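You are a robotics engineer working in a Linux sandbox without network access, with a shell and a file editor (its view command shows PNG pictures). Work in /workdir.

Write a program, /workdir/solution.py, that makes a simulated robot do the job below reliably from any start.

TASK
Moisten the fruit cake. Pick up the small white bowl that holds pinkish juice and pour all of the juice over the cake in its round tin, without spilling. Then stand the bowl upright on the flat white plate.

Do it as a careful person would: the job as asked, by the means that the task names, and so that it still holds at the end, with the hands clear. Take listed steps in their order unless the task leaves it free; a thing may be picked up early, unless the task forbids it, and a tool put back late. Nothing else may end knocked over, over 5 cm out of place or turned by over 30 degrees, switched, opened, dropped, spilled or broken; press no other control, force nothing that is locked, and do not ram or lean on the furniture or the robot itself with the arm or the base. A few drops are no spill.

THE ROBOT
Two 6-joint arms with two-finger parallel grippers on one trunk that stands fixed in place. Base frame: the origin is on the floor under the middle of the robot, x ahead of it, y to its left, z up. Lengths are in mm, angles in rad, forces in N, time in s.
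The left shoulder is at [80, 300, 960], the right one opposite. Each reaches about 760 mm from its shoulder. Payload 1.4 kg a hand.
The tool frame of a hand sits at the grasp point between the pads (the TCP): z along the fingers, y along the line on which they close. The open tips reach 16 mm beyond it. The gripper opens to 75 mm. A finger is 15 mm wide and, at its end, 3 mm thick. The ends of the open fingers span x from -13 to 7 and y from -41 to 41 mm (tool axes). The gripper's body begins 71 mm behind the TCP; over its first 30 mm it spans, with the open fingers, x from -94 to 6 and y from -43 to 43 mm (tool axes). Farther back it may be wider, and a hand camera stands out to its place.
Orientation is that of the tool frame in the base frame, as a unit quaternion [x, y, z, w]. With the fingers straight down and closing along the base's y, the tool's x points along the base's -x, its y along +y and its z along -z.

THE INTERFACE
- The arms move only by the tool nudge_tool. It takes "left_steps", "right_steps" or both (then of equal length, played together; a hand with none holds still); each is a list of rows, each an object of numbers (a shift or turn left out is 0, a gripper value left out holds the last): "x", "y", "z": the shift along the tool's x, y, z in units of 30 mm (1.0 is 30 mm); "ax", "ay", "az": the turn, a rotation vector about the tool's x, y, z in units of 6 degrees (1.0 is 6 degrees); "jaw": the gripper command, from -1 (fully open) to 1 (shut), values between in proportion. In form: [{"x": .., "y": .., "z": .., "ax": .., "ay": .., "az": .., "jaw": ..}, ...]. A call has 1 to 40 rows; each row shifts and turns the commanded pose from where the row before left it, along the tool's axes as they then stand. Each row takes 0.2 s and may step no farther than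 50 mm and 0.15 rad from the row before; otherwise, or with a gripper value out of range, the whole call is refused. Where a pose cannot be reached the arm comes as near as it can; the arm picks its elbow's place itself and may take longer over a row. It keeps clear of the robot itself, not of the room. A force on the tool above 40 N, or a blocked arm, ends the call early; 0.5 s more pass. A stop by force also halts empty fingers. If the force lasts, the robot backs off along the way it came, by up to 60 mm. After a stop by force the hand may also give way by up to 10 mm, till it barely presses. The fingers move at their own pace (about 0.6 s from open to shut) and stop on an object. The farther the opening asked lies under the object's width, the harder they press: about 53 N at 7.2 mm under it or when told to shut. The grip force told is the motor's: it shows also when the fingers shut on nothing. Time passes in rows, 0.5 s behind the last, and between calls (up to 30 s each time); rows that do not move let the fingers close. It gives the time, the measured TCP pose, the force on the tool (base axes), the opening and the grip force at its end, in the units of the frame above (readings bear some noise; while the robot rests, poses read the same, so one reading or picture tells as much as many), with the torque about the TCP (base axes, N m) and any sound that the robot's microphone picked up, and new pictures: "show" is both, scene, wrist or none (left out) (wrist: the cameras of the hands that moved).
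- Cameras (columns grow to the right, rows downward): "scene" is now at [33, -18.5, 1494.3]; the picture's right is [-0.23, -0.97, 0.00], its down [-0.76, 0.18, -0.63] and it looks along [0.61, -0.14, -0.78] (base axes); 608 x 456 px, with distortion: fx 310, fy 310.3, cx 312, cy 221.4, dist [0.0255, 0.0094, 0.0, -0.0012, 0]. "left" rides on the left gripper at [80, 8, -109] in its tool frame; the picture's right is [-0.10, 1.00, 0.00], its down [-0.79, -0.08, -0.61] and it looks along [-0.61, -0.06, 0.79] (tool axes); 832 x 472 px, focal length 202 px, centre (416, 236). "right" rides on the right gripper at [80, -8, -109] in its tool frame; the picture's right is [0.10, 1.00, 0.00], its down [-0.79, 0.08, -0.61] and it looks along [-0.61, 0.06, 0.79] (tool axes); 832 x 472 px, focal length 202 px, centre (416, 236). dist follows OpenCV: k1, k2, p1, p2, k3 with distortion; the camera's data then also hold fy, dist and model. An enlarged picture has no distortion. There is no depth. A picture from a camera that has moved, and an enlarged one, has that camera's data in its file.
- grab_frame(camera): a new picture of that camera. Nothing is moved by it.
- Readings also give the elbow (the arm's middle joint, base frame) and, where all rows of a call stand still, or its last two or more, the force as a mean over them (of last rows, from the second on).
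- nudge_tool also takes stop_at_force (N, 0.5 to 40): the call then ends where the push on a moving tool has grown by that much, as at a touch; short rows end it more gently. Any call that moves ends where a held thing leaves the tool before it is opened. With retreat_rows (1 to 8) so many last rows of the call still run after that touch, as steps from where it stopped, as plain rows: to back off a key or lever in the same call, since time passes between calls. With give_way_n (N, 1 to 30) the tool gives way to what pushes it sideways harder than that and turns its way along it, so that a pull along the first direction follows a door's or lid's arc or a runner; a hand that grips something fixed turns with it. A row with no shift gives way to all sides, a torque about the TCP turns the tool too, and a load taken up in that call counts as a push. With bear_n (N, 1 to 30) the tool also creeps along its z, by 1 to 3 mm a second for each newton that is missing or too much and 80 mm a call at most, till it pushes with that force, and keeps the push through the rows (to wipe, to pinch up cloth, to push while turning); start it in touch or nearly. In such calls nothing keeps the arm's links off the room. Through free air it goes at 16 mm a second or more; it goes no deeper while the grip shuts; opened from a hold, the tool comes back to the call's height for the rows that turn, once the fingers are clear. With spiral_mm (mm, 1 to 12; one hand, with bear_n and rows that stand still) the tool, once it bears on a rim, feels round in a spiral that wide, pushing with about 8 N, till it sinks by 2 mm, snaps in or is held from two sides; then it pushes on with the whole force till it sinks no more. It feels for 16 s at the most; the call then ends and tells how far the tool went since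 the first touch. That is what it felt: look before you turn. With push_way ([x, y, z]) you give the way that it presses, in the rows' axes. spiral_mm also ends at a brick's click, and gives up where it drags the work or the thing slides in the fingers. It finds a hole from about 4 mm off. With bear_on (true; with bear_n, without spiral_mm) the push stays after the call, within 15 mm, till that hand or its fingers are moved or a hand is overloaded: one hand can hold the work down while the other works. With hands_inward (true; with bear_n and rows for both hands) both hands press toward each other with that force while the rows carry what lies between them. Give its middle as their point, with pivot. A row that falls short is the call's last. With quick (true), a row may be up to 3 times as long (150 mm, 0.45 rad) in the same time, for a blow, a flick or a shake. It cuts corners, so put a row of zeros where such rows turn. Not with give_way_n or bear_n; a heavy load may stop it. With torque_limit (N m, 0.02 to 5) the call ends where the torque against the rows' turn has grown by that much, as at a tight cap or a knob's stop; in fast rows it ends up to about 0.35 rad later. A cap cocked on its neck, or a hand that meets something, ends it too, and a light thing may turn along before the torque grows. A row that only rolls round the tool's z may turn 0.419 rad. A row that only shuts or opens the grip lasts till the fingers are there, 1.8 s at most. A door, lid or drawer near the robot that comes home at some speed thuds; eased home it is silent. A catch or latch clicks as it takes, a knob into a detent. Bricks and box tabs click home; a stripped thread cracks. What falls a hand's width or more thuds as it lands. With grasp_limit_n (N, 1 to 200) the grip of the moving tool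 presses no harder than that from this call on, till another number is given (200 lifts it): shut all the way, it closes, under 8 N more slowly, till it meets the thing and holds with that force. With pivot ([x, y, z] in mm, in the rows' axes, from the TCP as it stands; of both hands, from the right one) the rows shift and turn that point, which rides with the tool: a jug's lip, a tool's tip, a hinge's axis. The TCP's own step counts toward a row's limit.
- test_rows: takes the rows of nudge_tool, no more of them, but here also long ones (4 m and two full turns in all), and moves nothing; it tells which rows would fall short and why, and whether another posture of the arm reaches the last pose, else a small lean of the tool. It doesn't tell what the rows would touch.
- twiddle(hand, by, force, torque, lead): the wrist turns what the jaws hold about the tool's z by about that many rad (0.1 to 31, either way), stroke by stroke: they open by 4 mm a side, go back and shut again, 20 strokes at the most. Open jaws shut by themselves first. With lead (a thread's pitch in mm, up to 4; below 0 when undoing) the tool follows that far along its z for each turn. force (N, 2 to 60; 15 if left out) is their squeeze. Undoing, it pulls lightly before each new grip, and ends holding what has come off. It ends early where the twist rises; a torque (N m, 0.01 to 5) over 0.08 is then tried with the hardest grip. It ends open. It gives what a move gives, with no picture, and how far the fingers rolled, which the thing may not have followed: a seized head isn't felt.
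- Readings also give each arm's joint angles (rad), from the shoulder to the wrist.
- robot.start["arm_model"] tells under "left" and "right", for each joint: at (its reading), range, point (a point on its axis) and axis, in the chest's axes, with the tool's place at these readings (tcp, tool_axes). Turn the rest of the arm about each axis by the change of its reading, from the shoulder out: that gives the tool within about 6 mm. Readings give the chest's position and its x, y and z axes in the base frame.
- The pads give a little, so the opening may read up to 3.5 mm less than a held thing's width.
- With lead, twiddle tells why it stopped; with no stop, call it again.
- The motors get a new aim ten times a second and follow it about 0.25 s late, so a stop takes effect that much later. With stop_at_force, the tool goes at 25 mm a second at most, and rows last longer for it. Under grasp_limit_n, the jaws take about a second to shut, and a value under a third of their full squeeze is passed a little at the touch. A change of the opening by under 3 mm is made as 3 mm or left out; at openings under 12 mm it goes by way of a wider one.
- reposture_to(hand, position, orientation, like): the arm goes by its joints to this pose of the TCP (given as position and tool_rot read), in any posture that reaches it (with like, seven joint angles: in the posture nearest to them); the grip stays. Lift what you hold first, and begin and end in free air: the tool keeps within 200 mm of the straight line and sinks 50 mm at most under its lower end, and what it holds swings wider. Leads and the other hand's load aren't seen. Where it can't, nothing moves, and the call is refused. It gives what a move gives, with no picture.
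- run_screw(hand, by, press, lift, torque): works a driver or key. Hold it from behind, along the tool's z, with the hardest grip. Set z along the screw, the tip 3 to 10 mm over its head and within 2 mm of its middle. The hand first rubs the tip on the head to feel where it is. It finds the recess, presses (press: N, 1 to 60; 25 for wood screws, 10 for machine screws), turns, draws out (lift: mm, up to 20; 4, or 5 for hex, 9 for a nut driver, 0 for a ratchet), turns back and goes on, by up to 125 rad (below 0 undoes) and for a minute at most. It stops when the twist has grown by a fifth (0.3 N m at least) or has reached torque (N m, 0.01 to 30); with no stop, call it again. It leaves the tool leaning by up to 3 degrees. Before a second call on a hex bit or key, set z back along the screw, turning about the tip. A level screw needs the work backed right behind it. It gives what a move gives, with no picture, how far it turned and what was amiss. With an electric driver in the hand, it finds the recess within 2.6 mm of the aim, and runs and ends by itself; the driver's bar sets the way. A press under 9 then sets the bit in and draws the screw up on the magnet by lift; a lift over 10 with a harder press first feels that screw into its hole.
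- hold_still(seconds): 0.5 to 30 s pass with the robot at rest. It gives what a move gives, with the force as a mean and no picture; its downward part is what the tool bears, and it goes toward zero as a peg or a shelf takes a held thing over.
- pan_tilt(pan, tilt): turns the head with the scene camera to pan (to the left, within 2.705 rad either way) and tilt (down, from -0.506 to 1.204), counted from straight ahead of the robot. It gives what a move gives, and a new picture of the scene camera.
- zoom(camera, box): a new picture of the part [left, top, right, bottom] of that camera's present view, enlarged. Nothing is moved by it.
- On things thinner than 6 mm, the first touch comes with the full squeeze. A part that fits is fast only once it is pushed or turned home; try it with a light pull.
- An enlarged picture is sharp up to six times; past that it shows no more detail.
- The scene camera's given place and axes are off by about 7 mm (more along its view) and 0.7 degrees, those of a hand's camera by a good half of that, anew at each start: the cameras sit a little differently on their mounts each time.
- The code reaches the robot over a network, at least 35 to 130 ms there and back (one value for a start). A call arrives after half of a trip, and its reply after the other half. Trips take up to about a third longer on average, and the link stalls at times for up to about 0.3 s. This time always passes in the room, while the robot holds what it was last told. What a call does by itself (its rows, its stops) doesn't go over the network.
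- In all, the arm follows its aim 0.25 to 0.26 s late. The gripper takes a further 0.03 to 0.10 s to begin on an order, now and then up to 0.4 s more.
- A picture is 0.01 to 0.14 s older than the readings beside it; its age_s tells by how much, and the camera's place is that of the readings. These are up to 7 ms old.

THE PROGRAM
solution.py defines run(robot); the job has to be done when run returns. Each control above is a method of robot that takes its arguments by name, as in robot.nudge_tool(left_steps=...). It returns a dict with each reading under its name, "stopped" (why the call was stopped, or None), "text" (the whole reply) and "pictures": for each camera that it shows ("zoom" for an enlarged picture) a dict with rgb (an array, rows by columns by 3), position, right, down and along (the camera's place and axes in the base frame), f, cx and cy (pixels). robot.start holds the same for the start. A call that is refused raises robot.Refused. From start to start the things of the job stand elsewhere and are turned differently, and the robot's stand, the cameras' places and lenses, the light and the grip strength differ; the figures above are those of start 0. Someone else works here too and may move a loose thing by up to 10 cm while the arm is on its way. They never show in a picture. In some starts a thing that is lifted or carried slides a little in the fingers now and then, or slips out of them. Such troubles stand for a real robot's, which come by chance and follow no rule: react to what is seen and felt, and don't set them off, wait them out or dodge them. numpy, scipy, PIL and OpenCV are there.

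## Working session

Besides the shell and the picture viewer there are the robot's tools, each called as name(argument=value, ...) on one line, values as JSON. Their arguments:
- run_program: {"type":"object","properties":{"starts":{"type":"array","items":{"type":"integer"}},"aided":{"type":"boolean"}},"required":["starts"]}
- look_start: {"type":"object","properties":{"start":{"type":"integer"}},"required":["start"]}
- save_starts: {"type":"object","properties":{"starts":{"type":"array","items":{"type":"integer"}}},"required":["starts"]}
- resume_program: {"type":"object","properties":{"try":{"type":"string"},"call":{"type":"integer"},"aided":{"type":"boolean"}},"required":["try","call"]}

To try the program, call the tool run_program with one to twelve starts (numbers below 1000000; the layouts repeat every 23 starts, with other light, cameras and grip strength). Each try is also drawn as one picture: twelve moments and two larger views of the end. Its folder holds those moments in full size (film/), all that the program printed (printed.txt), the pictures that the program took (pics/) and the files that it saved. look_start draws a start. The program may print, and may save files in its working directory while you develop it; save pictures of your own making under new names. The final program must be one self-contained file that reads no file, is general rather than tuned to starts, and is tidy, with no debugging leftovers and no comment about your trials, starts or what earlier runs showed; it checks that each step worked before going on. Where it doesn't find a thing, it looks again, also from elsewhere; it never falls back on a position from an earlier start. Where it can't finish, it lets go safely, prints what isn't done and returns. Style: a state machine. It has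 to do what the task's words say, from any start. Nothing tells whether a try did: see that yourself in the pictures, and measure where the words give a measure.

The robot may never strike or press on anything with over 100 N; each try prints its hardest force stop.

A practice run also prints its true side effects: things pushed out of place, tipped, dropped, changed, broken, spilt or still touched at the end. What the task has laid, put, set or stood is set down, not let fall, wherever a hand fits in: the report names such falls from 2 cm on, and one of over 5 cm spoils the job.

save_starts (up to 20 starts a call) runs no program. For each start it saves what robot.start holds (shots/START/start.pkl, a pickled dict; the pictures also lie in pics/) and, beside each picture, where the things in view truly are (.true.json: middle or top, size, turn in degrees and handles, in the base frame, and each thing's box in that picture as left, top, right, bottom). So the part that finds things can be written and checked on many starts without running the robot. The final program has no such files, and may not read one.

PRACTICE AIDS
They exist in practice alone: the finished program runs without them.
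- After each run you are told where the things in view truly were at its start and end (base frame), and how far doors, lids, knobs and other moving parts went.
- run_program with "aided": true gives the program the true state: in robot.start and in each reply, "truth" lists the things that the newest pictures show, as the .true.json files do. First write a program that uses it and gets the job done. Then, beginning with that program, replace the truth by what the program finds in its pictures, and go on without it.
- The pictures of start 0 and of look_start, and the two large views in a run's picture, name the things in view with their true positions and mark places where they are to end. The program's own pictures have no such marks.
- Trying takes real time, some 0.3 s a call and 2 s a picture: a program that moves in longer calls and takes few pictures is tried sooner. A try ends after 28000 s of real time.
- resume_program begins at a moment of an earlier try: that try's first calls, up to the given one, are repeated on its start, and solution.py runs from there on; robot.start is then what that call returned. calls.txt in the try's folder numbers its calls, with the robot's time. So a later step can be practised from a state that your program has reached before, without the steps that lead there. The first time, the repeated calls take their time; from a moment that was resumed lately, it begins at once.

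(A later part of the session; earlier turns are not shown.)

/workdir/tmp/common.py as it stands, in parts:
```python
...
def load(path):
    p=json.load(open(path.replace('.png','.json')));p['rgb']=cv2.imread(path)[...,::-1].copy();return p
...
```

```bash
cd /workdir && cat src/f_job.py tmp/dev.py tmp/common.py
```

```text
# ---------------------------------------------------------------- the job

HEAD_POSES = ((0.0, 0.85), (0.35, 0.8), (-0.35, 0.8), (0.0, 1.05))
STEPS_BACK = ((0.0, 0.0), (60.0, 60.0), (120.0, 110.0))
WALL_WIDTHS = (1.5, 16.0)
SOME_JUICE = 0.04
MOST_VISITS = 7


class Job:
    """The state machine. A state is a method that gives the next state, or None at the end."""

    def __init__(self, robot):
        self.robot = robot
        self.arms = [Arm(robot, "left", 1.0), Arm(robot, "right", -1.0)]
        self.scene_shift = np.zeros(3)  # from where the head sees things to where a hand does
        self.layout = self.plan = self.pouring = self.rest = None
        self.held = None  # the tool in the bowl's frame, while the bowl is in the hand
        self.touched = self.empty = self.poured = self.placed = False
        self.stood_still = self.quitting = False
        self.visits = Counter()

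    def run(self):
        state = self.survey
        while state:
            self.visits[state] += 1
            if self.visits[state] > MOST_VISITS:
                state = self.give_up
            try:
                state = state()
            except (Trouble, self.robot.Refused) as trouble:
                print(f"Trouble in {state.__name__}: {trouble}")
                state = self.recover
        if not self.poured:
            print("Not done: the juice has not been poured over the cake.")
        if not self.placed:
            print("Not done: the bowl does not stand upright on the plate.")
        if self.poured and self.placed:
            print("Done: the juice is on the cake and the bowl stands on the plate.")

    # ---- states

    def survey(self):
        """Park the arms, find the things and see what is left to do."""
        for arm in self.arms:
            arm.take_posture(PARKED)
            arm.gauge_camera()
        former = self.layout
        self.layout, juice, upright = self.find_things()
        self.stood_still = former is not None and apart(former.bowl, self.layout.bowl) < 10.0
        self.poured = self.poured and not juice
        self.placed = upright and apart(self.layout.bowl, self.layout.plate) < WELL_RADIUS - 22.0
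        self.empty = not juice
        return None if self.quitting or (self.empty and self.placed) else self.approach

    def approach(self):
        """Choose hand and grip, and find the bowl with that hand's camera."""
        layout = self.layout
        plans = (best_plan(self.arms, replace(layout, bowl=layout.bowl + doubt * nearer), self.empty)
                 for doubt, nearer in product((0.0, 20.0, 40.0), [-unit(layout.bowl * LEVEL)]))
        self.plan = next(filter(None, plans), None)
        if not self.plan:
            raise Trouble("no hand reaches the bowl")
        overlook = drawn_back(self.plan.tool(layout.bowl), 115.0, 70.0)
        self.arm.follow(reachable_near(self.arm, overlook, layout, self.plan.opening), BRISK,
                        self.plan.opening)
        shift = self.sight_bowl(60.0 if self.stood_still else 32.0, 24.0) - layout.bowl
        self.scene_shift, self.layout = self.scene_shift + shift, layout.moved(shift)
        self.plan = best_plan([self.arm], self.layout, self.empty, self.plan) or self.plan
        return self.take

    def take(self):
        """Come down over the bowl's wall and pinch it."""
        arm, plan = self.arm, self.plan
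        tool = plan.tool(self.layout.bowl)
        arm.go(drawn_back(tool, [100.0, 80.0, 60.0], [50.0, 36.0, 24.0]), CAREFUL, 4.0, plan.opening)
        self.layout.bowl = self.sight_bowl(15.0, 9.0)
        heights = np.linspace(50.0, 0.0, 6)
        if arm.go(drawn_back(plan.tool(self.layout.bowl), heights, 0.4 * heights), GENTLE, 2.0) > 9.0:
            raise Trouble("the hand did not get to the bowl's wall")
        self.touched, self.placed, self.held = True, False, plan.grip
        arm.set_jaws(0.0, grasp_limit_n=60.0)
        self.check_hold()
        return self.lift

    def lift(self):
        """Raise the bowl, level, to where it passes over everything."""
        level = pose(self.bowl[:3, 3], righting(self.bowl[:3, 2]) @ self.bowl[:3, :3])
        tools = climb(self.arm, self.held, level, self.layout) @ self.held
        self.arm.go(tools[:4], GENTLE, 8.0)
        if len(tools) > 4:
            self.arm.go(tools[4:], CAREFUL, 6.0)
        self.check_hold()
        if self.bowl[2, 3] < CARRY_HEIGHT - 15.0:
            raise Trouble("the bowl did not come up")
        if self.quitting:
            return self.carry_to_counter
        if self.empty:
            return self.carry_to_plate
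        return self.carry_to_cake if self.plan.pours else self.carry_to_counter

    def carry_to_cake(self):
        """Bring the bowl over the cake, and make sure that the tin is under it."""
        cost, self.pouring = best_pour(self.arm, self.held, self.layout)
        if cost >= BARRED:
            return self.carry_to_counter
        expected = self.layout.tin
        ring = self.look_from(pour_bowls(*self.pouring, 0.0), "tin",
                              lambda view: find_tin(view, expected + disc(130.0, 13.0), 12.0, 0.05))
        self.layout.tin = np.r_[ring.middle[:2], TIN_TOP]
        if apart(self.layout.tin, expected) > 25.0:
            return self.carry_to_cake
        self.pouring = (self.pouring[0] + self.layout.tin - expected, *self.pouring[1:])
        return self.pour

    def pour(self):
        """Tip the bowl slowly past the vertical, let it drain and right it."""
        bowls = pour_bowls(*self.pouring, np.linspace(0.0, POUR_TILT, 21))
        self.carry(bowls[0])
        self.arm.follow(bowls @ self.held, GENTLE)
        self.robot.hold_still(seconds=2.5)
        self.check_hold()
        self.poured = self.empty = tilt_of(self.bowl[:3, 2]) > rad(80)
        self.arm.go(bowls[::-1] @ self.held, 1.5 * CAREFUL, 8.0)
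        return self.inspect if self.poured else self.carry_to_cake

    def inspect(self):
        """Show the bowl to the head's camera, and pour again if juice is left."""
        scene = self.scene(*HEAD_POSES[0])
        showing = best_showing(self.arm, self.held, self.bowl, self.layout, scene.position)
        if showing is None or self.visits[self.inspect] > 2:
            return self.carry_to_plate
        self.carry(showing)
        close = self.zoom(scene, self.bowl[:3, 3])
        ring = seek_ring(close, self.bowl[:3, 3], BOWL_RIM, 36.0, 0.0, 0.08, self.bowl[:3, 2])
        if ring.support > 0.5 and juice_share(close, ring) > SOME_JUICE:
            self.poured = self.empty = False
            return self.carry_to_cake
        return self.carry_to_plate

    def carry_to_plate(self):
        """Bring the bowl over the plate, and find the plate with the hand's camera."""
        cost, self.rest = best_on_plate(self.arm, self.held, self.layout)
        if cost >= BARRED:
            return self.carry_to_counter
        above = climb(self.arm, self.held, self.rest, self.layout)[-1] @ self.held
        overlook = reachable_near(self.arm, drawn_back(above, 0.0, 70.0), self.layout, BOWL_WALL)
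        expected = self.layout.plate
        self.layout.plate = self.look_from(
            overlook @ inv(self.held), "plate",
            lambda view: self.sight(view, PLATE_RIM, expected, 120.0, 18.0))
        cost, self.rest = best_on_plate(self.arm, self.held, self.layout)
        return self.set_down if cost < BARRED else self.carry_to_counter

    def carry_to_counter(self):
        """Choose a bare spot to stand the bowl on: between the things, or where it was taken."""
        for spot in (relay_spot(self.layout), self.layout.bowl):
            if spot is not None:
                cost, self.rest = best_standing(self.arm, self.held, spot, self.layout)
                if cost < BARRED:
                    break
        return self.set_down

    def set_down(self):
        """Lower the bowl until it is felt to stand."""
        arm, layout = self.arm, self.layout
        way = climb(arm, self.held, self.rest, layout)[::-1]
        self.carry(way[0])
        arm.go(way[:-4] @ self.held, CAREFUL, 4.0)
        view = self.check_hold()
        if apart(self.rest[:3, 3], layout.plate) < WELL_RADIUS:
            plate = self.sight(view, PLATE_RIM, layout.plate, 20.0, 12.0)
            if plate is None:
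                raise Trouble("the plate is not under the bowl")
            way, layout.plate = shifted(way, plate - layout.plate), plate
        arm.go(way[-4:-2] @ self.held, GENTLE, 3.0)
        heights = []
        for above in np.arange(12.0, -50.0, -4.0):
            arm.follow(shifted(way[-1], above * UP) @ self.held, CREEP)
            heights.append(self.bowl[2, 3] - self.rest[2, 3])
            steps = 3 if heights[-1] < 7.0 else 8
            if len(heights) > steps and heights[-1 - steps] - heights[-1] < 1.1 * steps:
                return self.let_go
        raise Trouble("the bowl met nothing to stand on")

    def let_go(self):
        """Open the hand and draw it up, clear of the bowl's wall."""
        self.held = None
        self.arm.set_jaws(GRIP_OPENING)
        if self.arm.opening < GRIP_OPENING - 10.0:
            raise Trouble("the hand did not open")
        heights = np.linspace(10.0, 70.0, 7)
        self.arm.follow(drawn_back(self.arm.tool, heights, 0.3 * heights), GENTLE)
        return self.survey

    def recover(self):
        """Go on from a safe state after a step has failed."""
        if self.held is not None and self.arm.opening > WALL_WIDTHS[0]:
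            return self.lift
        if self.plan and self.arm.opening < GRIP_OPENING - 10.0:
            return self.let_go
        self.held = None
        return self.survey

    def give_up(self):
        """Stand the bowl down, let go and park; where even that fails, stop."""
        if self.quitting:
            return None
        self.quitting = True
        self.visits.clear()
        return self.recover

    # ---- what the states share

    @property
    def arm(self):
        return self.plan.arm

    @property
    def bowl(self):
        return self.arm.tool @ inv(self.held)

    def scene(self, pan, tilt):
        picture = self.robot.pan_tilt(pan=pan, tilt=tilt)["pictures"]["scene"]
        return View(picture, "scene", pose(self.scene_shift))

    def zoom(self, view, point):
        reply = self.robot.zoom(camera=view.camera, box=view.box(point, 100.0))
        return View(reply["pictures"]["zoom"], view.camera, view.correction)

    def overviews(self):
        """Views of the counter: with the head turned several ways, then from each hand."""
        for pan, tilt in HEAD_POSES:
            yield self.scene(pan, tilt)
        for arm in self.arms:
            arm.take_posture(OVERLOOKING)
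            try:
                yield arm.look()
            finally:
                arm.take_posture(PARKED)

    def find_things(self):
        """The layout, whether the bowl holds juice, and whether it stands upright."""
        tin = plate = bowl = None
        with closing(self.overviews()) as views:
            for view in views:
                ring = find_tin(view, work_area(TIN_TOP, 12.0), 0.0, 0.02) if tin is None else None
                tin = view.at_height(ring.middle, TIN_TOP) if ring else tin
                plate = find_plate(view) if plate is None else plate
                bowl = bowl or self.find_bowl(view, plate)
                if bowl and tin is not None and plate is not None:
                    rim, juice, upright = bowl
                    return Layout(rim, tin, plate, find_clutter(view, rim, tin, plate)), juice, upright
        raise Trouble("the " + " and the ".join(
            name for name, found in (("bowl", bowl), ("tin", tin), ("plate", plate))
            if found is None) + " could not be found")

    def find_bowl(self, view, plate):
        """The middle of the bowl's rim, whether it holds juice and stands upright; or None."""
        guesses = bowl_guesses(view, 3)
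        if self.touched and plate is not None:
            guesses.insert(0, np.r_[plate[:2], WELL_TOP + BOWL_HEIGHT])
        for guess in guesses:
            close = self.zoom(view, guess)
            ring = seek_ring(close, guess, BOWL_RIM, 36.0, 0.0, 0.03)
            juice = juice_share(close, ring) > SOME_JUICE
            if (ring.support > 0.55 and abs(ring.middle[2] - guess[2]) < 40.0
                    and white_wall(close, ring) > 0.6 and (juice or self.touched)):
                rim = close.at_height(ring.middle, WELL_TOP + BOWL_HEIGHT)
                if plate is None or apart(rim, plate) > PLATE_RADIUS:
                    rim = close.at_height(ring.middle, COUNTER + BOWL_HEIGHT)
                return rim, juice, tilt_of(ring.normal) < rad(10)
        return None

    def sight(self, view, rim, expected, search, rise):
        """The middle of a standing thing's rim in the hand's view, or None if it isn't near."""
        ring = seek_ring(view, expected, rim, search, rise, 0.08)
        if ring.support > 0.6 and apart(ring.middle, expected) < search:
            return self.arm.learn_from(ring, expected[2])
        return None

    def sight_bowl(self, search, rise):
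        middle = self.sight(self.arm.look(), BOWL_RIM, self.layout.bowl, search, rise)
        if middle is None:
            raise Trouble("the bowl is not where it was seen")
        return middle

    def check_hold(self):
        """Make sure that the bowl is in the hand and take in how it sits. Gives the view past it."""
        view = self.arm.look()
        if not WALL_WIDTHS[0] < self.arm.opening < WALL_WIDTHS[1]:
            self.held = None
            raise Trouble("the bowl's wall is not between the fingers")
        grip, support = fit_held_bowl(view, self.arm.tool, self.plan.grip)
        self.held = grip if support > 0.55 else self.held
        view.ignore(carried(self.bowl, BOWL_POINTS))
        return view

    def carry(self, bowl):
        self.arm.go(sweep(self.arm, self.bowl, bowl)[1:] @ self.held,
                    1.5 * CAREFUL if self.empty else CAREFUL, 7.0)

    def look_from(self, bowl, name, find):
        """Carry the bowl to this pose and find a thing from there, or else from farther off."""
        for up, back in STEPS_BACK:
            tool = drawn_back(bowl @ self.held, up, back)
            if up:
                tool = reachable_near(self.arm, tool, self.layout, BOWL_WALL)
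            self.carry(tool @ inv(self.held))
            found = find(self.check_hold())
            if found is not None:
                return found
        raise Trouble(f"the {name} could not be found")


def run(robot):
    Job(robot).run()


# ======================================================= development logging only
import time as _time, functools as _ft, pickle as _pk
np.set_printoptions(precision=1, suppress=True, linewidth=220)
_S = {'n': 0, 'job': None, 'true': {}, 'views': []}
def _deg(T): return np.degrees(rotation_vector(T))
class _Proxy:
    def __init__(s, r): s._r = r; s.start = r.start; s.Refused = r.Refused; s._truth(r.start)
    def _truth(s, r):
        for t in r.get('truth', []) or []:
            p = np.array(t.get('centre', t.get('top')), float); old = _S['true'].get(t['name'])
            if t['name'] == 'small bowl':
                j = _S['job']; o = ''
                if j and j.held is not None: o = f"| est {carried(j.bowl, np.array([[0,0,-23.]]))[0]} tilt {np.degrees(tilt_of(j.bowl[:3,2])):.0f}"
                if old is None or norm(old - p) > .5 or o: print('        TRUE bowl', p, 'tilt', t.get('tilt'), o)
            elif old is None:
                if t['name'] in ('cake tin', 'side plate'): print('        TRUE', t['name'], p)
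            elif norm(old - p) > 2: print('        TRUE MOVED', t['name'], old, '->', p)
            _S['true'][t['name']] = p
    def __getattr__(s, name):
        def call(**kw):
            r = getattr(s._r, name)(**kw); _S['n'] += 1; _S['last'] = r
            if name != 'nudge_tool': print(f"    #{_S['n']} {name} {kw} t={r.get('time')}")
            s._truth(r)
            return r
        return call
_send = Arm.send
def _logsend(self, commands, opening=None, **o):
    c0 = joints_for(self.origin, commands[-2] if len(commands) > 1 else self.command)[0]
    try: return _send(self, commands, opening, **o)
    finally:
        r = _S['last']; q = joints_for(self.origin, commands[-1])[0]; m, spare = joints_for(self.origin, self.reading)
        print(f"    #{_S['n']} {self.name[0]} {len(commands):2d}r t={r['time']} at {self.tool[:3,3]} cmderr {(self.reading - commands[-1])[:3,3]} dq {np.degrees(m - q)} bias {np.degrees(self.bias)} spare {spare:.0f} w {self.opening} F {norm(r[self.name+'_ft_force']):.0f}", r['stopped'] or '', r.get('sound', ''))
        extra = [k for k in r if k not in self.robot.start and 'joints allow' not in k and 'mean force' not in k]
        if extra: print('       extra', {k: r[k] for k in extra})
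Arm.send = _logsend
def _wrap(name, fmt):
    f = globals()[name]
    def g(*a, **k):
        t = _time.process_time(); r = f(*a, **k)
        print(f"      {name}: {fmt(r, *a)} ({_time.process_time() - t:.1f}s)"); return r
    globals()[name] = g
def _keep(kind, view, **d):
    _S['views'].append(dict(kind=kind, n=_S['n'], camera=view.camera, correction=view.correction, **d))
    _pk.dump(_S['views'], open('views.pkl', 'wb')); return ''
_wrap('seek_ring', lambda r, v, m, rim, *a: f"R{rim.radius:.0f} {r.middle} off {r.middle - m} tilt {np.degrees(r.normal[:2])} sup {r.support:.2f}" + _keep('ring', v, middle=r.middle, normal=r.normal, radius=rim.radius, guess=m, args=a, clear=np.packbits(v.clear > .5)))
_wrap('mount_error', lambda r, v, T, o: f"{r}" + _keep('mount', v, tool=T, opening=o, found=r))
_wrap('find_plate', lambda r, *a: r)
_wrap('juice_share', lambda r, v, ring: f"{r:.3f} wall {white_wall(v, ring):.2f}")
_wrap('fit_held_bowl', lambda r, v, T, g: f"slide {(inv(g) @ r[0])[:3,3]} {_deg(inv(g) @ r[0])} sup {r[1]:.2f}" + _keep('held', v, tool=T, grip=g, fit=r[0]))
_wrap('best_plan', lambda p, *a: p and f"{p.arm.name} finger {np.sign(p.grip[1,2])} lean {abs(np.degrees(np.arcsin(p.grip[1,2]))):.0f} skew {np.degrees(p.skew):.0f} yaw {np.degrees(p.yaw):.0f} pours {p.pours} cost {p.cost:.2f}")
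_wrap('best_showing', lambda b, *a: None if b is None else f"{b[:3,3]} tilt {np.degrees(tilt_of(b[:3,2])):.0f}")
_learn = Arm.learn_from
def _loglearn(self, ring, height):
    r = _learn(self, ring, height); print('      error', self.error[:3, 3], _deg(self.error), '' if r is not None else 'REJECTED'); return r
Arm.learn_from = _loglearn
def _state(name):
    f = getattr(Job, name)
    @_ft.wraps(f)
    def g(self):
        print('==', name); return f(self)
    setattr(Job, name, g)
for _n in 'survey approach take lift carry_to_cake pour inspect carry_to_plate carry_to_counter set_down let_go recover give_up'.split(): _state(_n)
def run(robot):
    j = _S['job'] = Job(_Proxy(robot)); j.run()
import json,time,pickle,sys,glob,os
exec(''.join(open(n).read() for n in sorted(glob.glob('/workdir/src/[a-f]_*.py'))))
np.set_printoptions(precision=1,suppress=True,linewidth=200)
def load(path):
    p=json.load(open(path.replace('.png','.json')));p['rgb']=cv2.imread(path)[...,::-1].copy();return p
def V(p,c=np.eye(4)): return View(load(p) if isinstance(p,str) else p,'x',c)
def truth(i): return {t['name']:np.array(t.get('centre',t.get('top'))) for t in json.load(open(f'/workdir/shots/{i}/pics/000_scene.true.json'))['things']}
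def start(i): return pickle.load(open(f'/workdir/shots/{i}/start.pkl','rb'))
def tool_of(p,side=-1):
    A=np.array([p[k] for k in('right','down','along')]).T
    s=-side
    c=np.array([[0.10*s,1.00,0.0],[-0.79,0.08*s,-0.61],[-0.61,0.06*s,0.79]]).T
    u,_,vt=np.linalg.svd(c);c=u@vt
    R=A@c.T
    return pose(np.array(p['position'])-R@[80,8*side,-109],R)
def draw(v,pts,box=None,k=3,gamma=.7,col=((0,255,0),(255,0,0),(0,255,255),(255,0,255))):
    x0,y0,x1,y1=box or (0,0,*map(int,v.size))
    im=cv2.resize((255*(np.clip(v.rgb,0,255)/255)**gamma)[y0:y1,x0:x1].astype(np.uint8),None,fx=k,fy=k,interpolation=cv2.INTER_CUBIC)
    for P,c in zip(pts,col):
        for p in np.clip(P,-1e4,1e4): cv2.circle(im,(int(round((p[0]-x0+.5)*k-.5)),int(round((p[1]-y0+.5)*k-.5))),1,c,-1)
    return im
def save(ims,cols,name='/workdir/tmp/o.png'):
    h=max(i.shape[0] for i in ims);w=max(i.shape[1] for i in ims);o=np.zeros((h*((len(ims)+cols-1)//cols),w*cols,3),np.uint8)
    for k,i in enumerate(ims): o[h*(k//cols):h*(k//cols)+i.shape[0],w*(k%cols):w*(k%cols)+i.shape[1]]=i
    cv2.imwrite(name,o[...,::-1])
class FakeRobot:
    def __init__(s,i): s.start=start(i)
```

```bash
cd /workdir && ls runs && ls runs/008_start0 runs/008_start0/pics | head -150 && grep -v "TRUE MOVED" runs/008_start0/printed.txt | cut -c1-200 | head -170
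```

```text
003_start0
004_start0
005_start0
006_start0
007_start0
007_start1
008_start0
runs/008_start0:
calls.txt
film
film.png
pics
printed.txt
solution.py
views.pkl

runs/008_start0/pics:
000_left.json
000_left.png
000_right.json
000_right.png
000_scene.json
000_scene.png
003_left.json
003_left.png
008_right.json
008_right.png
009_scene.json
009_scene.png
010_zoom.json
010_zoom.png
013_right.json
013_right.png
016_right.json
016_right.png
021_right.json
021_right.png
027_right.json
027_right.png
031_right.json
031_right.png
039_right.json
039_right.png
042_scene.json
042_scene.png
044_zoom.json
044_zoom.png
047_right.json
047_right.png
052_right.json
052_right.png
070_scene.json
070_scene.png
071_zoom.json
071_zoom.png
074_right.json
074_right.png
077_right.json
077_right.png
082_right.json
082_right.png
089_right.json
089_right.png
092_right.json
092_right.png
095_right.json
095_right.png
115_scene.json
115_scene.png
116_zoom.json
116_zoom.png
118_right.json
118_right.png
122_right.json
122_right.png
126_right.json
126_right.png
131_right.json
131_right.png
133_right.json
133_right.png
138_right.json
138_right.png
153_scene.json
153_scene.png
154_zoom.json
154_zoom.png
        TRUE bowl [483. -22. 925.] tilt 0 
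        TRUE cake tin [ 567. -279.  937.]
        TRUE side plate [427. 159. 910.]
== survey
    #1 l  4r t=1.4 at [ 329.3  301.4 1054.3] cmderr [ 1.4  0.5 -3.4] dq [ 0.1  0.2  0.6 -0.7 -0.  -0. ] bias [0. 0. 0. 0. 0. 0.] spare 89 w 75.1 F 2  
    #2 l 14r t=4.7 at [ 269.7  561.2 1160.1] cmderr [ 1.7 -0.9 -1.2] dq [-0.1  0.3 -0.3  0.4 -0.4  0. ] bias [0. 0. 0. 0. 0. 0.] spare 186 w 75.1 F 1  
    #3 l  1r t=5.5 at [ 269.5  561.3 1160.1] cmderr [ 1.5 -0.8 -1.2] dq [-0.2  0.3 -0.2  0.4 -0.3  0.1] bias [0. 0. 0. 0. 0. 0.] spare 186 w 75.1 F 2  
      mount_error: [-3.4  2.7 -1.7] (0.0s)
    #4 r  6r t=7.3 at [ 253.2 -474.3 1055.2] cmderr [-0.7  0.5 -2.4] dq [ 0.   0.2  0.4 -0.  -0.1  0. ] bias [0. 0. 0. 0. 0. 0.] spare 98 w 75.1 F 2  
    #5 r 14r t=10.7 at [ 269.8 -560.8 1161.8] cmderr [1.8 1.3 0.5] dq [ 0.4  0.4 -0.7  0.8  0.1 -0.3] bias [0. 0. 0. 0. 0. 0.] spare 185 w 75.1 F 2  
    #6 r  1r t=11.4 at [ 269.8 -560.8 1161.8] cmderr [1.8 1.3 0.5] dq [ 0.4  0.4 -0.7  0.8  0.1 -0.3] bias [0. 0. 0. 0. 0. 0.] spare 185 w 75.1 F 3  
      mount_error: [-0.3  1.5  4.2] (0.0s)
    #7 pan_tilt {'pan': 0.0, 'tilt': 0.85} t=12.7
      seek_ring: R118 [ 576.2 -281.6  967.8] off [-7.8  2.4 -7.2] tilt [ 0.1 -0.2] sup 1.00 (0.2s)
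      find_plate: [426.  155.7 920. ] (0.7s)
    #8 zoom {'camera': 'scene', 'box': [264, 190, 382, 278]} t=None
      seek_ring: R52 [478.8 -24.6 950.1] off [-0.3 -0.7 -2.4] tilt [-2.4  0.3] sup 0.75 (0.5s)
      juice_share: 0.401 wall 1.00 (0.0s)
== approach
      best_plan: right finger 1.0 lean 50 skew 0 yaw 280 pours True cost 0.81 (0.6s)
    #9 r 17r t=20.1 at [ 425.6 -105.5 1052.3] cmderr [-0.8 -2.4 -0.5] dq [-0.  -0.5  0.6 -0.3 -0.5 -0.3] bias [0. 0. 0. 0. 0. 0.] spare 165 w 43.9 F 4  
    #10 r  1r t=20.8 at [ 425.6 -105.5 1052.2] cmderr [-0.8 -2.4 -0.6] dq [-0.1 -0.4  0.6 -0.2 -0.2 -0.4] bias [0. 0. 0. 0. 0. 0.] spare 165 w 43.9 F 2  
      seek_ring: R52 [483.4 -17.  964.5] off [ 2.5  7.7 17. ] tilt [-2.7  0.1] sup 1.00 (0.4s)
      error [ 7.8 -5.8 11.7] [0.3 2.4 1. ] 
      best_plan: right finger 1.0 lean 50 skew 0 yaw 280 pours True cost 0.81 (0.1s)
== take
    #11 r  8r t=23.6 at [ 470.8  -76.  1003.2] cmderr [ 0.4 -0.8  5.3] dq [-0.2 -0.3 -0.7  0.7  0.4 -0.2] bias [0. 0. 0. 0. 0. 0.] spare 165 w 43.9 F 2  
    #12 r  2r t=24.5 at [470.3 -75.  999. ] cmderr [ 0.4 -0.4  5.9] dq [-0.2 -0.4 -0.5  0.5  0.5 -0.4] bias [ 0.2  0.3  0.6 -0.6 -0.4  0.2] spare 168 w 43.9 F 3  
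    #13 r  1r t=25.3 at [470.3 -75.4 997.8] cmderr [ 0.4 -0.8  4.7] dq [-0.3 -0.4 -0.3  0.2  0.5 -0.3] bias [ 0.2  0.3  0.6 -0.6 -0.4  0.2] spare 169 w 43.9 F 2  
      seek_ring: R52 [485.4 -17.2 946.7] off [ 2.  -0.2 -0.8] tilt [-0.1 -0.1] sup 1.00 (0.3s)
      error [ 7.1 -5.4 11.3] [0.4 2.5 1. ] 
    #14 r 10r t=28.2 at [493.  -64.2 938.9] cmderr [0.4 0.3 5.8] dq [-0.1 -0.5 -0.5  0.6  0.4 -0.3] bias [ 0.2  0.3  0.6 -0.6 -0.4  0.2] spare 181 w 43.9 F 3  
        TRUE bowl [484. -20. 926.] tilt 3 | est [484.4 -16.5 925.6] tilt 0
    #15 r  6r t=30.3 at [493.9 -62.1 940.6] cmderr [1.3 2.3 7.5] dq [-0.1 -0.4 -0.7  0.4  0.7  0.1] bias [ 0.2  0.3  0.6 -0.6 -0.4  0.2] spare 181 w 5.4 F 4  
        TRUE bowl [484. -20. 926.] tilt 3 | est [485.4 -14.2 927.8] tilt 1
    #16 r  1r t=31.1 at [493.9 -62.  940.6] cmderr [1.3 2.4 7.5] dq [-0.1 -0.4 -0.6  0.2  0.8  0. ] bias [ 0.2  0.3  0.6 -0.6 -0.4  0.2] spare 181 w 5.4 F 3  
      fit_held_bowl: slide [ 3.3  0.8 -6. ] [-0.   1.3  0.8] sup 0.83 (0.7s)
== lift
        TRUE bowl [475. -24. 930.] tilt 7 | est [492.3 -13.2 926. ] tilt 2
    #17 r  9r t=34.2 at [486.  -66.1 947.2] cmderr [ -6.2  -4.2 -18.6] dq [-0.   1.   1.2  0.8 -0.2 -0.2] bias [ 0.2  0.3  0.6 -0.6 -0.4  0.2] spare 164 w 5.4 F 6  
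        TRUE bowl [481. -22. 945.] tilt 5 | est [483.4 -17.9 930.9] tilt 3
    #18 r  6r t=35.9 at [492.3 -64.4 962.7] cmderr [ -5.8  -5.6 -24.8] dq [-0.   1.6  0.8  1.8 -0.6 -0.5] bias [ 0.  -0.8 -1.  -0.8  0.1  0.2] spare 157 w 5.4 F 5  
        TRUE bowl [483. -19. 955.] tilt 4 | est [490.  -16.1 946.9] tilt 2
    #19 r  2r t=36.9 at [494.3 -62.8 972.5] cmderr [ -4.7  -5.9 -22.6] dq [-0.1  1.5  0.6  2.  -0.8 -0.5] bias [ 0.  -1.5 -0.8 -1.7  0.5  0.5] spare 157 w 5.4 F 5  
        TRUE bowl [ 483.  -19. 1025.] tilt 4 | est [492.4 -14.1 957.6] tilt 0
    #20 r  8r t=39.0 at [ 493.9  -62.6 1041.6] cmderr [ -2.5  -4.5 -23.5] dq [-0.1  1.2  1.3  1.1 -0.5 -0.5] bias [ 0.  -1.5 -0.8 -1.7  0.5  0.5] spare 116 w 5.4 F 6  
        TRUE bowl [ 483.  -19. 1025.] tilt 4 | est [ 492.1  -13.9 1026.9] tilt 0
    #21 r  1r t=39.8 at [ 493.7  -62.2 1042.1] cmderr [ -2.7  -4.1 -23. ] dq [-0.1  1.3  1.   1.4 -0.5 -0.5] bias [ 0.  -1.5 -0.8 -1.7  0.5  0.5] spare 116 w 5.4 F 4  
      fit_held_bowl: slide [ 1.7  1.8 -5.1] [ 2.2 -1.1  3.9] sup 0.84 (0.7s)
== carry_to_cake
        TRUE bowl [ 569. -317. 1042.] tilt 1 | est [ 486.4  -15.3 1025.6] tilt 1
    #22 r 23r t=45.8 at [ 567.1 -368.2 1055.1] cmderr [ -3.6   0.5 -11.2] dq [ 0.4  0.2  0.7  1.2 -1.4 -0.2] bias [ 0.  -1.5 -0.8 -1.7  0.5  0.5] spare 89 w 5.4 F 8  
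        TRUE bowl [ 568. -318. 1035.] tilt 1 | est [ 572.9 -321.  1038.8] tilt 2
    #23 r  4r t=47.1 at [ 566.1 -369.8 1047.2] cmderr [-4.2  0.2 -7.5] dq [ 0.3 -0.1  0.7  1.  -1.3 -0. ] bias [-0.3 -0.4 -0.7 -1.2  1.3  0.3] spare 90 w 5.4 F 3  
        TRUE bowl [ 568. -318. 1035.] tilt 1 | est [ 571.5 -322.3 1031.5] tilt 1
    #24 r  1r t=47.9 at [ 566.1 -369.8 1047.1] cmderr [-4.2  0.2 -7.6] dq [ 0.3 -0.1  0.7  1.  -1.3 -0. ] bias [-0.3 -0.4 -0.7 -1.2  1.3  0.3] spare 90 w 5.4 F 4  
      fit_held_bowl: slide [-1.   1.9 -4.1] [1.3 4.5 1.9] sup 0.93 (0.7s)
      seek_ring: R118 [ 571.5 -284.4  969.5] off [-38.8  -1.3  -5.5] tilt [-0.5  0.9] sup 1.00 (0.5s)
== pour
        TRUE bowl [ 567. -333. 1035.] tilt 5 | est [ 573.6 -322.  1031.1] tilt 5
    #25 r  8r t=51.4 at [ 570.2 -384.7 1046.7] cmderr [-3.   0.3 -8.8] dq [ 0.3 -0.2  1.4  0.1 -1.3  0. ] bias [-0.3 -0.4 -0.7 -1.2  1.3  0.3] spare 59 w 5.4 F 5  
        TRUE bowl [ 578. -321. 1028.] tilt 56 | est [ 573.2 -336.9 1029.5] tilt 1
    #26 r 34r t=58.7 at [ 589.9 -342.6 1080.9] cmderr [ -1.2  -0.  -18.7] dq [-0.2  1.3  0.4  1.3  0.4  0.6] bias [-0.3 -0.4 -0.7 -1.2  1.3  0.3] spare 79 w 5.2 F 7  
        TRUE bowl [ 578. -289. 1039.] tilt 100 | est [ 588.  -328.2 1032.1] tilt 54
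    #27 r 34r t=66.1 at [ 568.8 -274.9 1098.8] cmderr [  2.2  -0.3 -15.5] dq [-0.2  1.1 -0.3  2.2  0.1  1.1] bias [-0.3 -0.4 -0.7 -1.2  1.3  0.3] spare 197 w 5.2 F 3  
    #28 hold_still {'seconds': 2.5} t=69.1
        TRUE bowl [ 578. -288. 1038.] tilt 100 | est [ 583.4 -294.3 1054.1] tilt 99
        TRUE bowl [ 578. -288. 1038.] tilt 100 | est [ 583.4 -294.3 1054.1] tilt 99
    #29 r  1r t=69.9 at [ 568.7 -274.8 1098.7] cmderr [  2.1  -0.2 -15.6] dq [-0.1  1.1 -0.2  2.2  0.1  1.1] bias [-0.3 -0.4 -0.7 -1.2  1.3  0.3] spare 198 w 5.2 F 4  
      fit_held_bowl: slide [ 3.9  1.9 -5.8] [ 1.2 -2.9  5.4] sup 0.90 (0.7s)
        TRUE bowl [ 568. -332. 1034.] tilt 1 | est [ 582.3 -294.6 1055.2] tilt 101
    #30 r 28r t=76.8 at [ 565.8 -384.1 1045.6] cmderr [-2.5 -0.  -8.1] dq [ 0.3  0.3  0.1  1.3 -1.1 -0.8] bias [-0.3 -0.4 -0.7 -1.2  1.3  0.3] spare 94 w 5.2 F 2  
== inspect
    #31 pan_tilt {'pan': 0.0, 'tilt': 0.85} t=77.9
        TRUE bowl [ 568. -332. 1034.] tilt 1 | est [ 572.6 -337.2 1030.6] tilt 1
      best_showing: [ 572.3 -337.  1065.6] tilt 27 (0.0s)
        TRUE bowl [ 575. -339. 1037.] tilt 25 | est [ 572.6 -337.2 1030.6] tilt 1
    #32 r 11r t=80.7 at [ 567.6 -386.3 1062.4] cmderr [ -1.2  -1.8 -18.1] dq [-0.1  1.2  0.   2.2 -0.4  0.1] bias [-0.3 -0.4 -0.7 -1.2  1.3  0.3] spare 171 w 5.2 F 5  
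    #33 zoom {'camera': 'scene', 'box': [410, 124, 532, 216]} t=None
        TRUE bowl [ 575. -339. 1037.] tilt 25 | est [ 580.9 -343.7 1040.7] tilt 25
      seek_ring: R52 [ 581.4 -331.8 1050.1] off [  8.9   6.6 -11.4] tilt [-21.9  13.4] sup 0.78 (0.4s)
      juice_share: 0.000 wall 0.93 (0.0s)
== carry_to_plate
        TRUE bowl [ 379.  100. 1028.] tilt 1 | est [ 580.9 -343.7 1040.7] tilt 25
    #34 r 23r t=86.4 at [ 403.2   66.8 1042.8] cmderr [ -2.3  -5.9 -11.1] dq [-0.2 -0.2  1.3  0.7 -0.2 -0.7] bias [-0.3 -0.4 -0.7 -1.2  1.3  0.3] spare 124 w 5.2 F 5  
        TRUE bowl [ 379.  100. 1028.] tilt 1 | est [ 381.5  109.1 1028.4] tilt 1
    #35 r  1r t=87.2 at [ 403.2   66.9 1042.9] cmderr [ -2.3  -5.8 -11. ] dq [-0.2 -0.2  1.3  0.7 -0.2 -0.7] bias [-0.3 -0.4 -0.7 -1.2  1.3  0.3] spare 124 w 5.2 F 6  
      fit_held_bowl: slide [ 0.6  0.8 -2.3] [-2.1 -0.3  2.6] sup 0.93 (0.7s)
      seek_ring: R98 [426.9 169.1 922.9] off [-1.6  5.8  2.9] tilt [ 0.1 -0.6] sup 1.00 (0.4s)
      error [ 8.5 -5.1 13.1] [0.8 2.8 0.6] 
== set_down
        TRUE bowl [ 426.  156. 1031.] tilt 1 | est [ 380.6  110.7 1026.3] tilt 1
    #36 r  8r t=90.5 at [ 449.2  124.2 1044.1] cmderr [ -2.4  -5.7 -10.2] dq [-0.1 -0.5  1.9  0.1 -0.1 -0.8] bias [-0.3 -0.4 -0.7 -1.2  1.3  0.3] spare 65 w 5.2 F 8  
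        TRUE bowl [427. 158. 981.] tilt 1 | est [ 426.6  166.8 1029.9] tilt 1
    #37 r  8r t=92.6 at [450.1 126.  994.4] cmderr [-2.3 -4.7 -4. ] dq [-0.1 -0.3  0.4  1.3 -0.1 -0.8] bias [-0.3 -0.4 -0.7 -1.2  1.3  0.3] spare 91 w 5.2 F 2  
        TRUE bowl [427. 158. 970.] tilt 0 | est [427.4 168.5 980.2] tilt 1
    #38 r  2r t=93.6 at [450.1 125.9 983.7] cmderr [-1.4 -5.3 -6.2] dq [-0.3 -0.   0.4  1.2  0.5 -0.9] bias [ 0.   0.3 -0.4 -1.3  0.2  0.7] spare 92 w 5.2 F 2  
        TRUE bowl [427. 158. 970.] tilt 0 | est [427.6 168.5 969.2] tilt 0
    #39 r  1r t=94.4 at [450.1 126.  983.5] cmderr [-1.4 -5.2 -6.3] dq [-0.3  0.   0.2  1.4  0.3 -0.8] bias [ 0.   0.3 -0.4 -1.3  0.2  0.7] spare 91 w 5.2 F 1  
      fit_held_bowl: slide [-2.4  1.8 -1.4] [ 0.3  6.2 -0.1] sup 0.89 (0.7s)
      seek_ring: R98 [427.9 170.3 919.2] off [ 0.9  1.1 -0.8] tilt [-0.2 -0.3] sup 0.91 (0.4s)
      error [ 7.7 -4.5 12.9] [1.  3.1 0.5] 
        TRUE bowl [430. 159. 951.] tilt 6 | est [428.4 169.9 971.1] tilt 7
    #40 r 11r t=98.3 at [454.1 129.2 966.8] cmderr [-0.8 -5.  -4.4] dq [-0.1 -0.2  0.5  0.9 -0.7  0.3] bias [ 0.   0.3 -0.4 -1.3  0.2  0.7] spare 68 w 5.2 F 1  
        TRUE bowl [428. 158. 948.] tilt 7 | est [430.5 170.9 950.8] tilt 1
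    #41 r  2r t=99.3 at [452.6 128.8 964.2] cmderr [-0.5 -5.3 -7.1] dq [-0.1  0.   0.7  0.7 -0.7  0.1] bias [ 0.1  0.2 -0.5 -0.9  0.7 -0.2] spare 69 w 5.2 F 12  
        TRUE bowl [428. 158. 944.] tilt 7 | est [428.3 169.9 947.6] tilt 0
    #42 r  4r t=100.6 at [452.6 128.9 960.4] cmderr [-0.5 -5.2 -2.9] dq [-0.1 -0.1 -0.1  1.5 -0.9  0.1] bias [ 0.1  0.2 -0.5 -0.9  0.7 -0.2] spare 71 w 5.2 F 2  
        TRUE bowl [428. 158. 939.] tilt 7 | est [428.5 170.1 943.7] tilt 0
    #43 r  2r t=101.6 at [453.  128.2 955.1] cmderr [-0.1 -5.9 -4.2] dq [-0.2 -0.   0.   1.4 -0.8  0.1] bias [ 0.1  0.2 -0.5 -0.9  0.7 -0.2] spare 73 w 5.2 F 3  
        TRUE bowl [428. 158. 937.] tilt 7 | est [428.8 169.3 938.4] tilt 0
    #44 r  2r t=102.5 at [452.5 128.9 953.1] cmderr [-0.6 -5.2 -2.2] dq [-0.1 -0.1 -0.2  1.6 -0.9  0.1] bias [ 0.1  0.2 -0.5 -0.9  0.7 -0.2] spare 74 w 5.2 F 0  
        TRUE bowl [428. 159. 933.] tilt 7 | est [428.4 170.1 936.4] tilt 0
    #45 r  2r t=103.5 at [452.9 130.  949.8] cmderr [-0.3 -4.2 -1.5] dq [-0.1 -0.1 -0.3  1.5 -0.8  0.2] bias [ 0.1  0.2 -0.5 -0.9  0.7 -0.2] spare 75 w 5.2 F 2  
        TRUE bowl [430. 161. 933.] tilt 6 | est [428.8 171.2 933.3] tilt 0
    #46 r  2r t=104.4 at [454.5 131.9 949. ] cmderr [ 1.1 -2.5  1.6] dq [-0.1 -0.2 -0.3  0.8 -0.7  0.2] bias [ 0.1  0.2 -0.5 -0.9  0.7 -0.2] spare 77 w 5.2 F 2  
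        TRUE bowl [431. 163. 933.] tilt 5 | est [430.4 173.2 932.6] tilt 1
    #47 r  2r t=105.4 at [455.7 133.3 948.8] cmderr [ 2.2 -1.2  5.3] dq [-0.1 -0.3 -0.6  0.5 -0.5  0.1] bias [ 0.1  0.2 -0.5 -0.9  0.7 -0.2] spare 78 w 5.2 F 3  
        TRUE bowl [432. 165. 932.] tilt 5 | est [431.5 174.7 932.6] tilt 2
    #48 r  2r t=106.3 at [456.6 134.8 948.1] cmderr [3.  0.1 8.6] dq [-0.1 -0.5 -0.5 -0.1 -0.3  0.1] bias [ 0.1  0.2 -0.5 -0.9  0.7 -0.2] spare 80 w 5.2 F 3  
== let_go
        TRUE bowl [431. 162. 931.] tilt 0 
    #49 r  6r t=108.3 at [456.2 134.9 948. ] cmderr [2.7 0.2 8.5] dq [-0.2 -0.4 -0.7  0.2 -0.1  0.2] bias [ 0.1  0.2 -0.5 -0.9  0.7 -0.2] spare 79 w 44.3 F 3  
    #50 r 12r t=111.2 at [ 445.1  124.6 1008.6] cmderr [  1.7   0.9 -13.9] dq [-0.   1.3  0.4 -0.5 -0.2  0.2] bias [ 0.1  0.2 -0.5 -0.9  0.7 -0.2] spare 64 w 44.3 F 2  
== survey
    #51 r  7r t=113.2 at [ 435.9  114.7 1048.5] cmderr [  1.3   1.7 -11.4] dq [ 0.1  0.8  0.9 -0.8 -0.1  0.1] bias [0. 0. 0. 0. 0. 0.] spare 48 w 44.3 F 4  
    #52 r 24r t=118.5 at [ 271.7 -571.6 1147.9] cmderr [ 1.   1.1 -2.2] dq [0.2 0.1 0.1 0.3 0.  0.2] bias [0. 0. 0. 0. 0. 0.] spare 187 w 75.1 F 4  
    #53 pan_tilt {'pan': 0.0, 'tilt': 0.85} t=119.6
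      seek_ring: R118 [ 578.4 -273.8  968. ] off [-5.6 10.2 -7. ] tilt [ 0.1 -0.1] sup 1.00 (0.2s)
      find_plate: [428.5 163.3 920. ] (0.7s)
    #54 zoom {'camera': 'scene', 'box': [177, 207, 301, 300]} t=None
      seek_ring: R52 [436.2 167.5 949.1] off [ 7.8  4.1 -4.4] tilt [-12.4  -5.4] sup 0.67 (0.6s)
      juice_share: 0.000 wall 1.00 (0.0s)
== approach
      best_plan: right finger -1.0 lean 46 skew 0 yaw 165 pours False cost 1.38 (0.1s)
    #55 r 24r t=128.0 at [ 349.4  118.5 1060.6] cmderr [ 1.7 -1.7  1.6] dq [-0.3 -0.3  0.1 -0.1 -0.1  0.3] bias [0. 0. 0. 0. 0. 0.] spare 86 w 43.9 F 1  
    #56 r  1r t=128.8 at [ 349.3  118.6 1060.5] cmderr [ 1.6 -1.6  1.5] dq [-0.2 -0.2  0.1 -0.2 -0.1  0.3] bias [0. 0. 0. 0. 0. 0.] spare 86 w 43.9 F 4  
      seek_ring: R52 [441.6 173.2 959.3] off [8.6 7.  5.8] tilt [-1.3 -0.2] sup 0.99 (0.4s)
      error [10.1 -5.4 16.3] [0.  3.6 1.3] 
      best_plan: right finger -1.0 lean 46 skew 0 yaw 165 pours False cost 1.38 (0.1s)
== take
    #57 r  8r t=131.4 at [ 380.6  164.1 1007.6] cmderr [-0.9 -1.7  3.6] dq [-0.1 -0.7  0.5 -0.1  0.1  0.4] bias [0. 0. 0. 0. 0. 0.] spare 79 w 43.9 F 2  
    #58 r  2r t=132.4 at [ 381.5  165.5 1001.5] cmderr [-0.8 -1.7  0.8] dq [-0.1 -0.6  0.9 -0.5  0.1  0.4] bias [ 0.1  0.7 -0.4  0.1 -0.1 -0.4] spare 79 w 43.9 F 7  
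    #59 r  1r t=133.1 at [ 381.6  165.4 1001.7] cmderr [-0.7 -1.8  1. ] dq [-0.1 -0.6  0.8 -0.5  0.1  0.4] bias [ 0.1  0.7 -0.4  0.1 -0.1 -0.4] spare 79 w 43.9 F 3  
      seek_ring: R52 [440.6 174.6 954.5] off [-0.9  1.4  1. ] tilt [0.1 0.4] sup 1.00 (0.3s)
      error [11.2 -4.9 16.7] [0.2 3.2 1.4] 
    #60 r 10r t=136.0 at [394.6 188.6 947. ] cmderr [0.3 0.1 6.6] dq [-0.1 -0.5 -0.4  0.3  0.1  0.4] bias [ 0.1  0.7 -0.4  0.1 -0.1 -0.4] spare 80 w 43.9 F 2  
    #61 r  2r t=137.0 at [394.4 187.9 943.6] cmderr [0.8 0.7 5.8] dq [-0.1 -0.4 -0.3 -0.   0.1  0.5] bias [ 0.1  0.5  0.3 -0.3 -0.1 -0.4] spare 82 w 43.9 F 4  
        TRUE bowl [434. 168. 931.] tilt 2 | est [441.3 175.3 930.1] tilt 0
    #62 r  6r t=139.1 at [395.9 189.2 945.3] cmderr [2.1 1.9 7.3] dq [-0.  -0.4 -0.2 -0.6 -0.3  0.1] bias [ 0.1  0.5  0.3 -0.3 -0.1 -0.4] spare 82 w 4.9 F 2  
        TRUE bowl [434. 168. 931.] tilt 2 | est [442.9 176.6 932.3] tilt 1
    #63 r  1r t=139.9 at [395.9 189.2 945.3] cmderr [2.1 1.9 7.3] dq [-0.  -0.4 -0.2 -0.6 -0.3  0.1] bias [ 0.1  0.5  0.3 -0.3 -0.1 -0.4] spare 82 w 4.9 F 2  
      fit_held_bowl: slide [ 5.3 -1.3 -6.4] [-1.8 -1.9 -2.8] sup 0.81 (0.8s)
== lift
        TRUE bowl [431. 163. 943.] tilt 4 | est [443.5 181.7 930.7] tilt 0
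    #64 r  7r t=142.7 at [393.3 184.4 957.7] cmderr [ -2.3  -4.6 -10.8] dq [-0.1  0.3  0.8  0.7  0.2  0.4] bias [ 0.1  0.5  0.3 -0.3 -0.1 -0.4] spare 71 w 4.9 F 6  
        TRUE bowl [431. 166. 950.] tilt 3 | est [440.6 176.4 942.5] tilt 2
    #65 r  4r t=144.1 at [394.2 187.5 965.5] cmderr [ -3.4  -5.2 -18.8] dq [-0.   1.   0.5  1.6  0.1  0.3] bias [ 0.1 -0.2 -0.7 -0.7 -0.2 -0.4] spare 68 w 4.9 F 3  
        TRUE bowl [433. 169. 953.] tilt 2 | est [441.6 179.7 950.5] tilt 2
    #66 r  2r t=145.0 at [396.1 190.  969. ] cmderr [ -2.7  -3.8 -24.2] dq [-0.   1.7  0.5  1.4  0.1  0.3] bias [ 0.  -1.  -0.5 -1.6 -0.1 -0.3] spare 69 w 4.9 F 4  
        TRUE bowl [ 433.  169. 1033.] tilt 1 | est [443.7 182.4 954.3] tilt 1
    #67 r  9r t=147.4 at [ 395.8  189.7 1048. ] cmderr [ -2.4  -3.1 -11.2] dq [0.  0.  1.3 0.5 0.  0.3] bias [ 0.  -1.  -0.5 -1.6 -0.1 -0.3] spare 36 w 4.9 F 7  
        TRUE bowl [ 433.  168. 1031.] tilt 2 | est [ 443.6  182.5 1033.9] tilt 1
    #68 r  2r t=148.4 at [ 395.7  188.5 1045.6] cmderr [-2.7 -4.  -7.3] dq [-0.  -0.1  0.8  1.   0.1  0.3] bias [-0.  -0.1 -1.2 -0.6 -0.  -0.3] spare 34 w 4.9 F 7  
        TRUE bowl [ 433.  168. 1031.] tilt 2 | est [ 443.4  181.1 1031.1] tilt 0
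    #69 r  1r t=149.1 at [ 395.7  188.5 1045.6] cmderr [-2.7 -4.  -7.3] dq [-0.  -0.1  0.8  1.   0.1  0.3] bias [-0.  -0.1 -1.2 -0.6 -0.  -0.3] spare 34 w 4.9 F 7  
      fit_held_bowl: slide [ 4.3 -3.1 -3.2] [ 0.5 -4.9 -2.7] sup 0.93 (0.7s)
== carry_to_plate
        TRUE bowl [ 390.  105. 1020.] tilt 1 | est [ 439.8  178.7 1030.5] tilt 3
    #70 r 11r t=152.7 at [ 352.8  125.9 1034.6] cmderr [ -1.3  -2.  -17.5] dq [-0.1  1.5 -0.2  2.   0.5 -0. ] bias [-0.  -0.1 -1.2 -0.6 -0.  -0.3] spare 110 w 4.9 F 6  
```

```bash
cd /workdir && ls runs/008_start0/pics/*.png | xargs -n1 basename | tr '\n' ' '; cat tmp/sheet.py; cat > tmp/h1.py <<'E'
exec(open('/workdir/tmp/common.py').read())
run=sys.argv[1]
vs=pickle.load(open(f'/workdir/runs/{run}/views.pkl','rb'))
print([(v['kind'],v['n'],v['camera']) for v in vs])
E
python3 tmp/h1.py 008_start0; head -30 runs/008_start0/calls.txt | cut -c1-150
```

```text
000_left.png 000_right.png 000_scene.png 003_left.png 008_right.png 009_scene.png 010_zoom.png 013_right.png 016_right.png 021_right.png 027_right.png 031_right.png 039_right.png 042_scene.png 044_zoom.png 047_right.png 052_right.png 070_scene.png 071_zoom.png 074_right.png 077_right.png 082_right.png 089_right.png 092_right.png 095_right.png 115_scene.png 116_zoom.png 118_right.png 122_right.png 126_right.png 131_right.png 133_right.png 138_right.png 153_scene.png 154_zoom.png import sys
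from PIL import Image, ImageDraw
cols=int(sys.argv[1]);w=int(sys.argv[2]);f=sys.argv[3:]
ims=[Image.open(n).convert('RGB') for n in f]
ims=[i.resize((w,int(i.height*w/i.width)),Image.LANCZOS) for i in ims];h=max(i.height for i in ims)
im=Image.new('RGB',(w*cols,h*((len(f)+cols-1)//cols)))
for k,(i,n) in enumerate(zip(ims,f)):
    ImageDraw.Draw(i).text((4,4),'/'.join(n.replace('/pics','').split('/')[-2:]),fill=(255,255,0)); im.paste(i,(w*(k%cols),h*(k//cols)))
im.save('/workdir/tmp/o.png')
[('mount', 3, 'left'), ('mount', 6, 'right'), ('ring', 7, 'scene'), ('ring', 8, 'scene'), ('ring', 10, 'right'), ('ring', 13, 'right'), ('held', 16, 'right'), ('held', 21, 'right'), ('held', 24, 'right'), ('ring', 24, 'right'), ('held', 29, 'right'), ('ring', 33, 'scene'), ('held', 35, 'right'), ('ring', 35, 'right'), ('held', 39, 'right'), ('ring', 39, 'right'), ('ring', 53, 'scene'), ('ring', 54, 'scene'), ('ring', 56, 'right'), ('ring', 59, 'right'), ('held', 63, 'right'), ('held', 69, 'right'), ('held', 71, 'right'), ('ring', 71, 'right'), ('held', 74, 'right'), ('ring', 74, 'right'), ('ring', 91, 'scene'), ('ring', 92, 'scene'), ('ring', 94, 'right'), ('ring', 97, 'right'), ('held', 101, 'right'), ('held', 105, 'right'), ('held', 107, 'right'), ('ring', 107, 'right'), ('held', 111, 'right'), ('ring', 111, 'right'), ('ring', 124, 'scene'), ('ring', 125, 'scene')]
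1 1.4 s nudge_tool
2 4.7 s nudge_tool
3 5.5 s nudge_tool
4 7.3 s nudge_tool
5 10.7 s nudge_tool
6 11.4 s nudge_tool
7 12.7 s pan_tilt
8 14.9 s zoom
9 20.1 s nudge_tool
10 20.8 s nudge_tool
11 23.6 s nudge_tool
12 24.5 s nudge_tool
13 25.3 s nudge_tool
14 28.2 s nudge_tool
15 30.3 s nudge_tool
16 31.1 s nudge_tool
17 34.2 s nudge_tool
18 35.9 s nudge_tool
19 36.9 s nudge_tool
20 39.0 s nudge_tool
21 39.8 s nudge_tool
22 45.8 s nudge_tool
23 47.1 s nudge_tool
24 47.9 s nudge_tool
25 51.4 s nudge_tool
26 58.7 s nudge_tool
27 66.1 s nudge_tool
28 69.1 s hold_still
29 69.9 s nudge_tool
30 76.8 s nudge_tool
```

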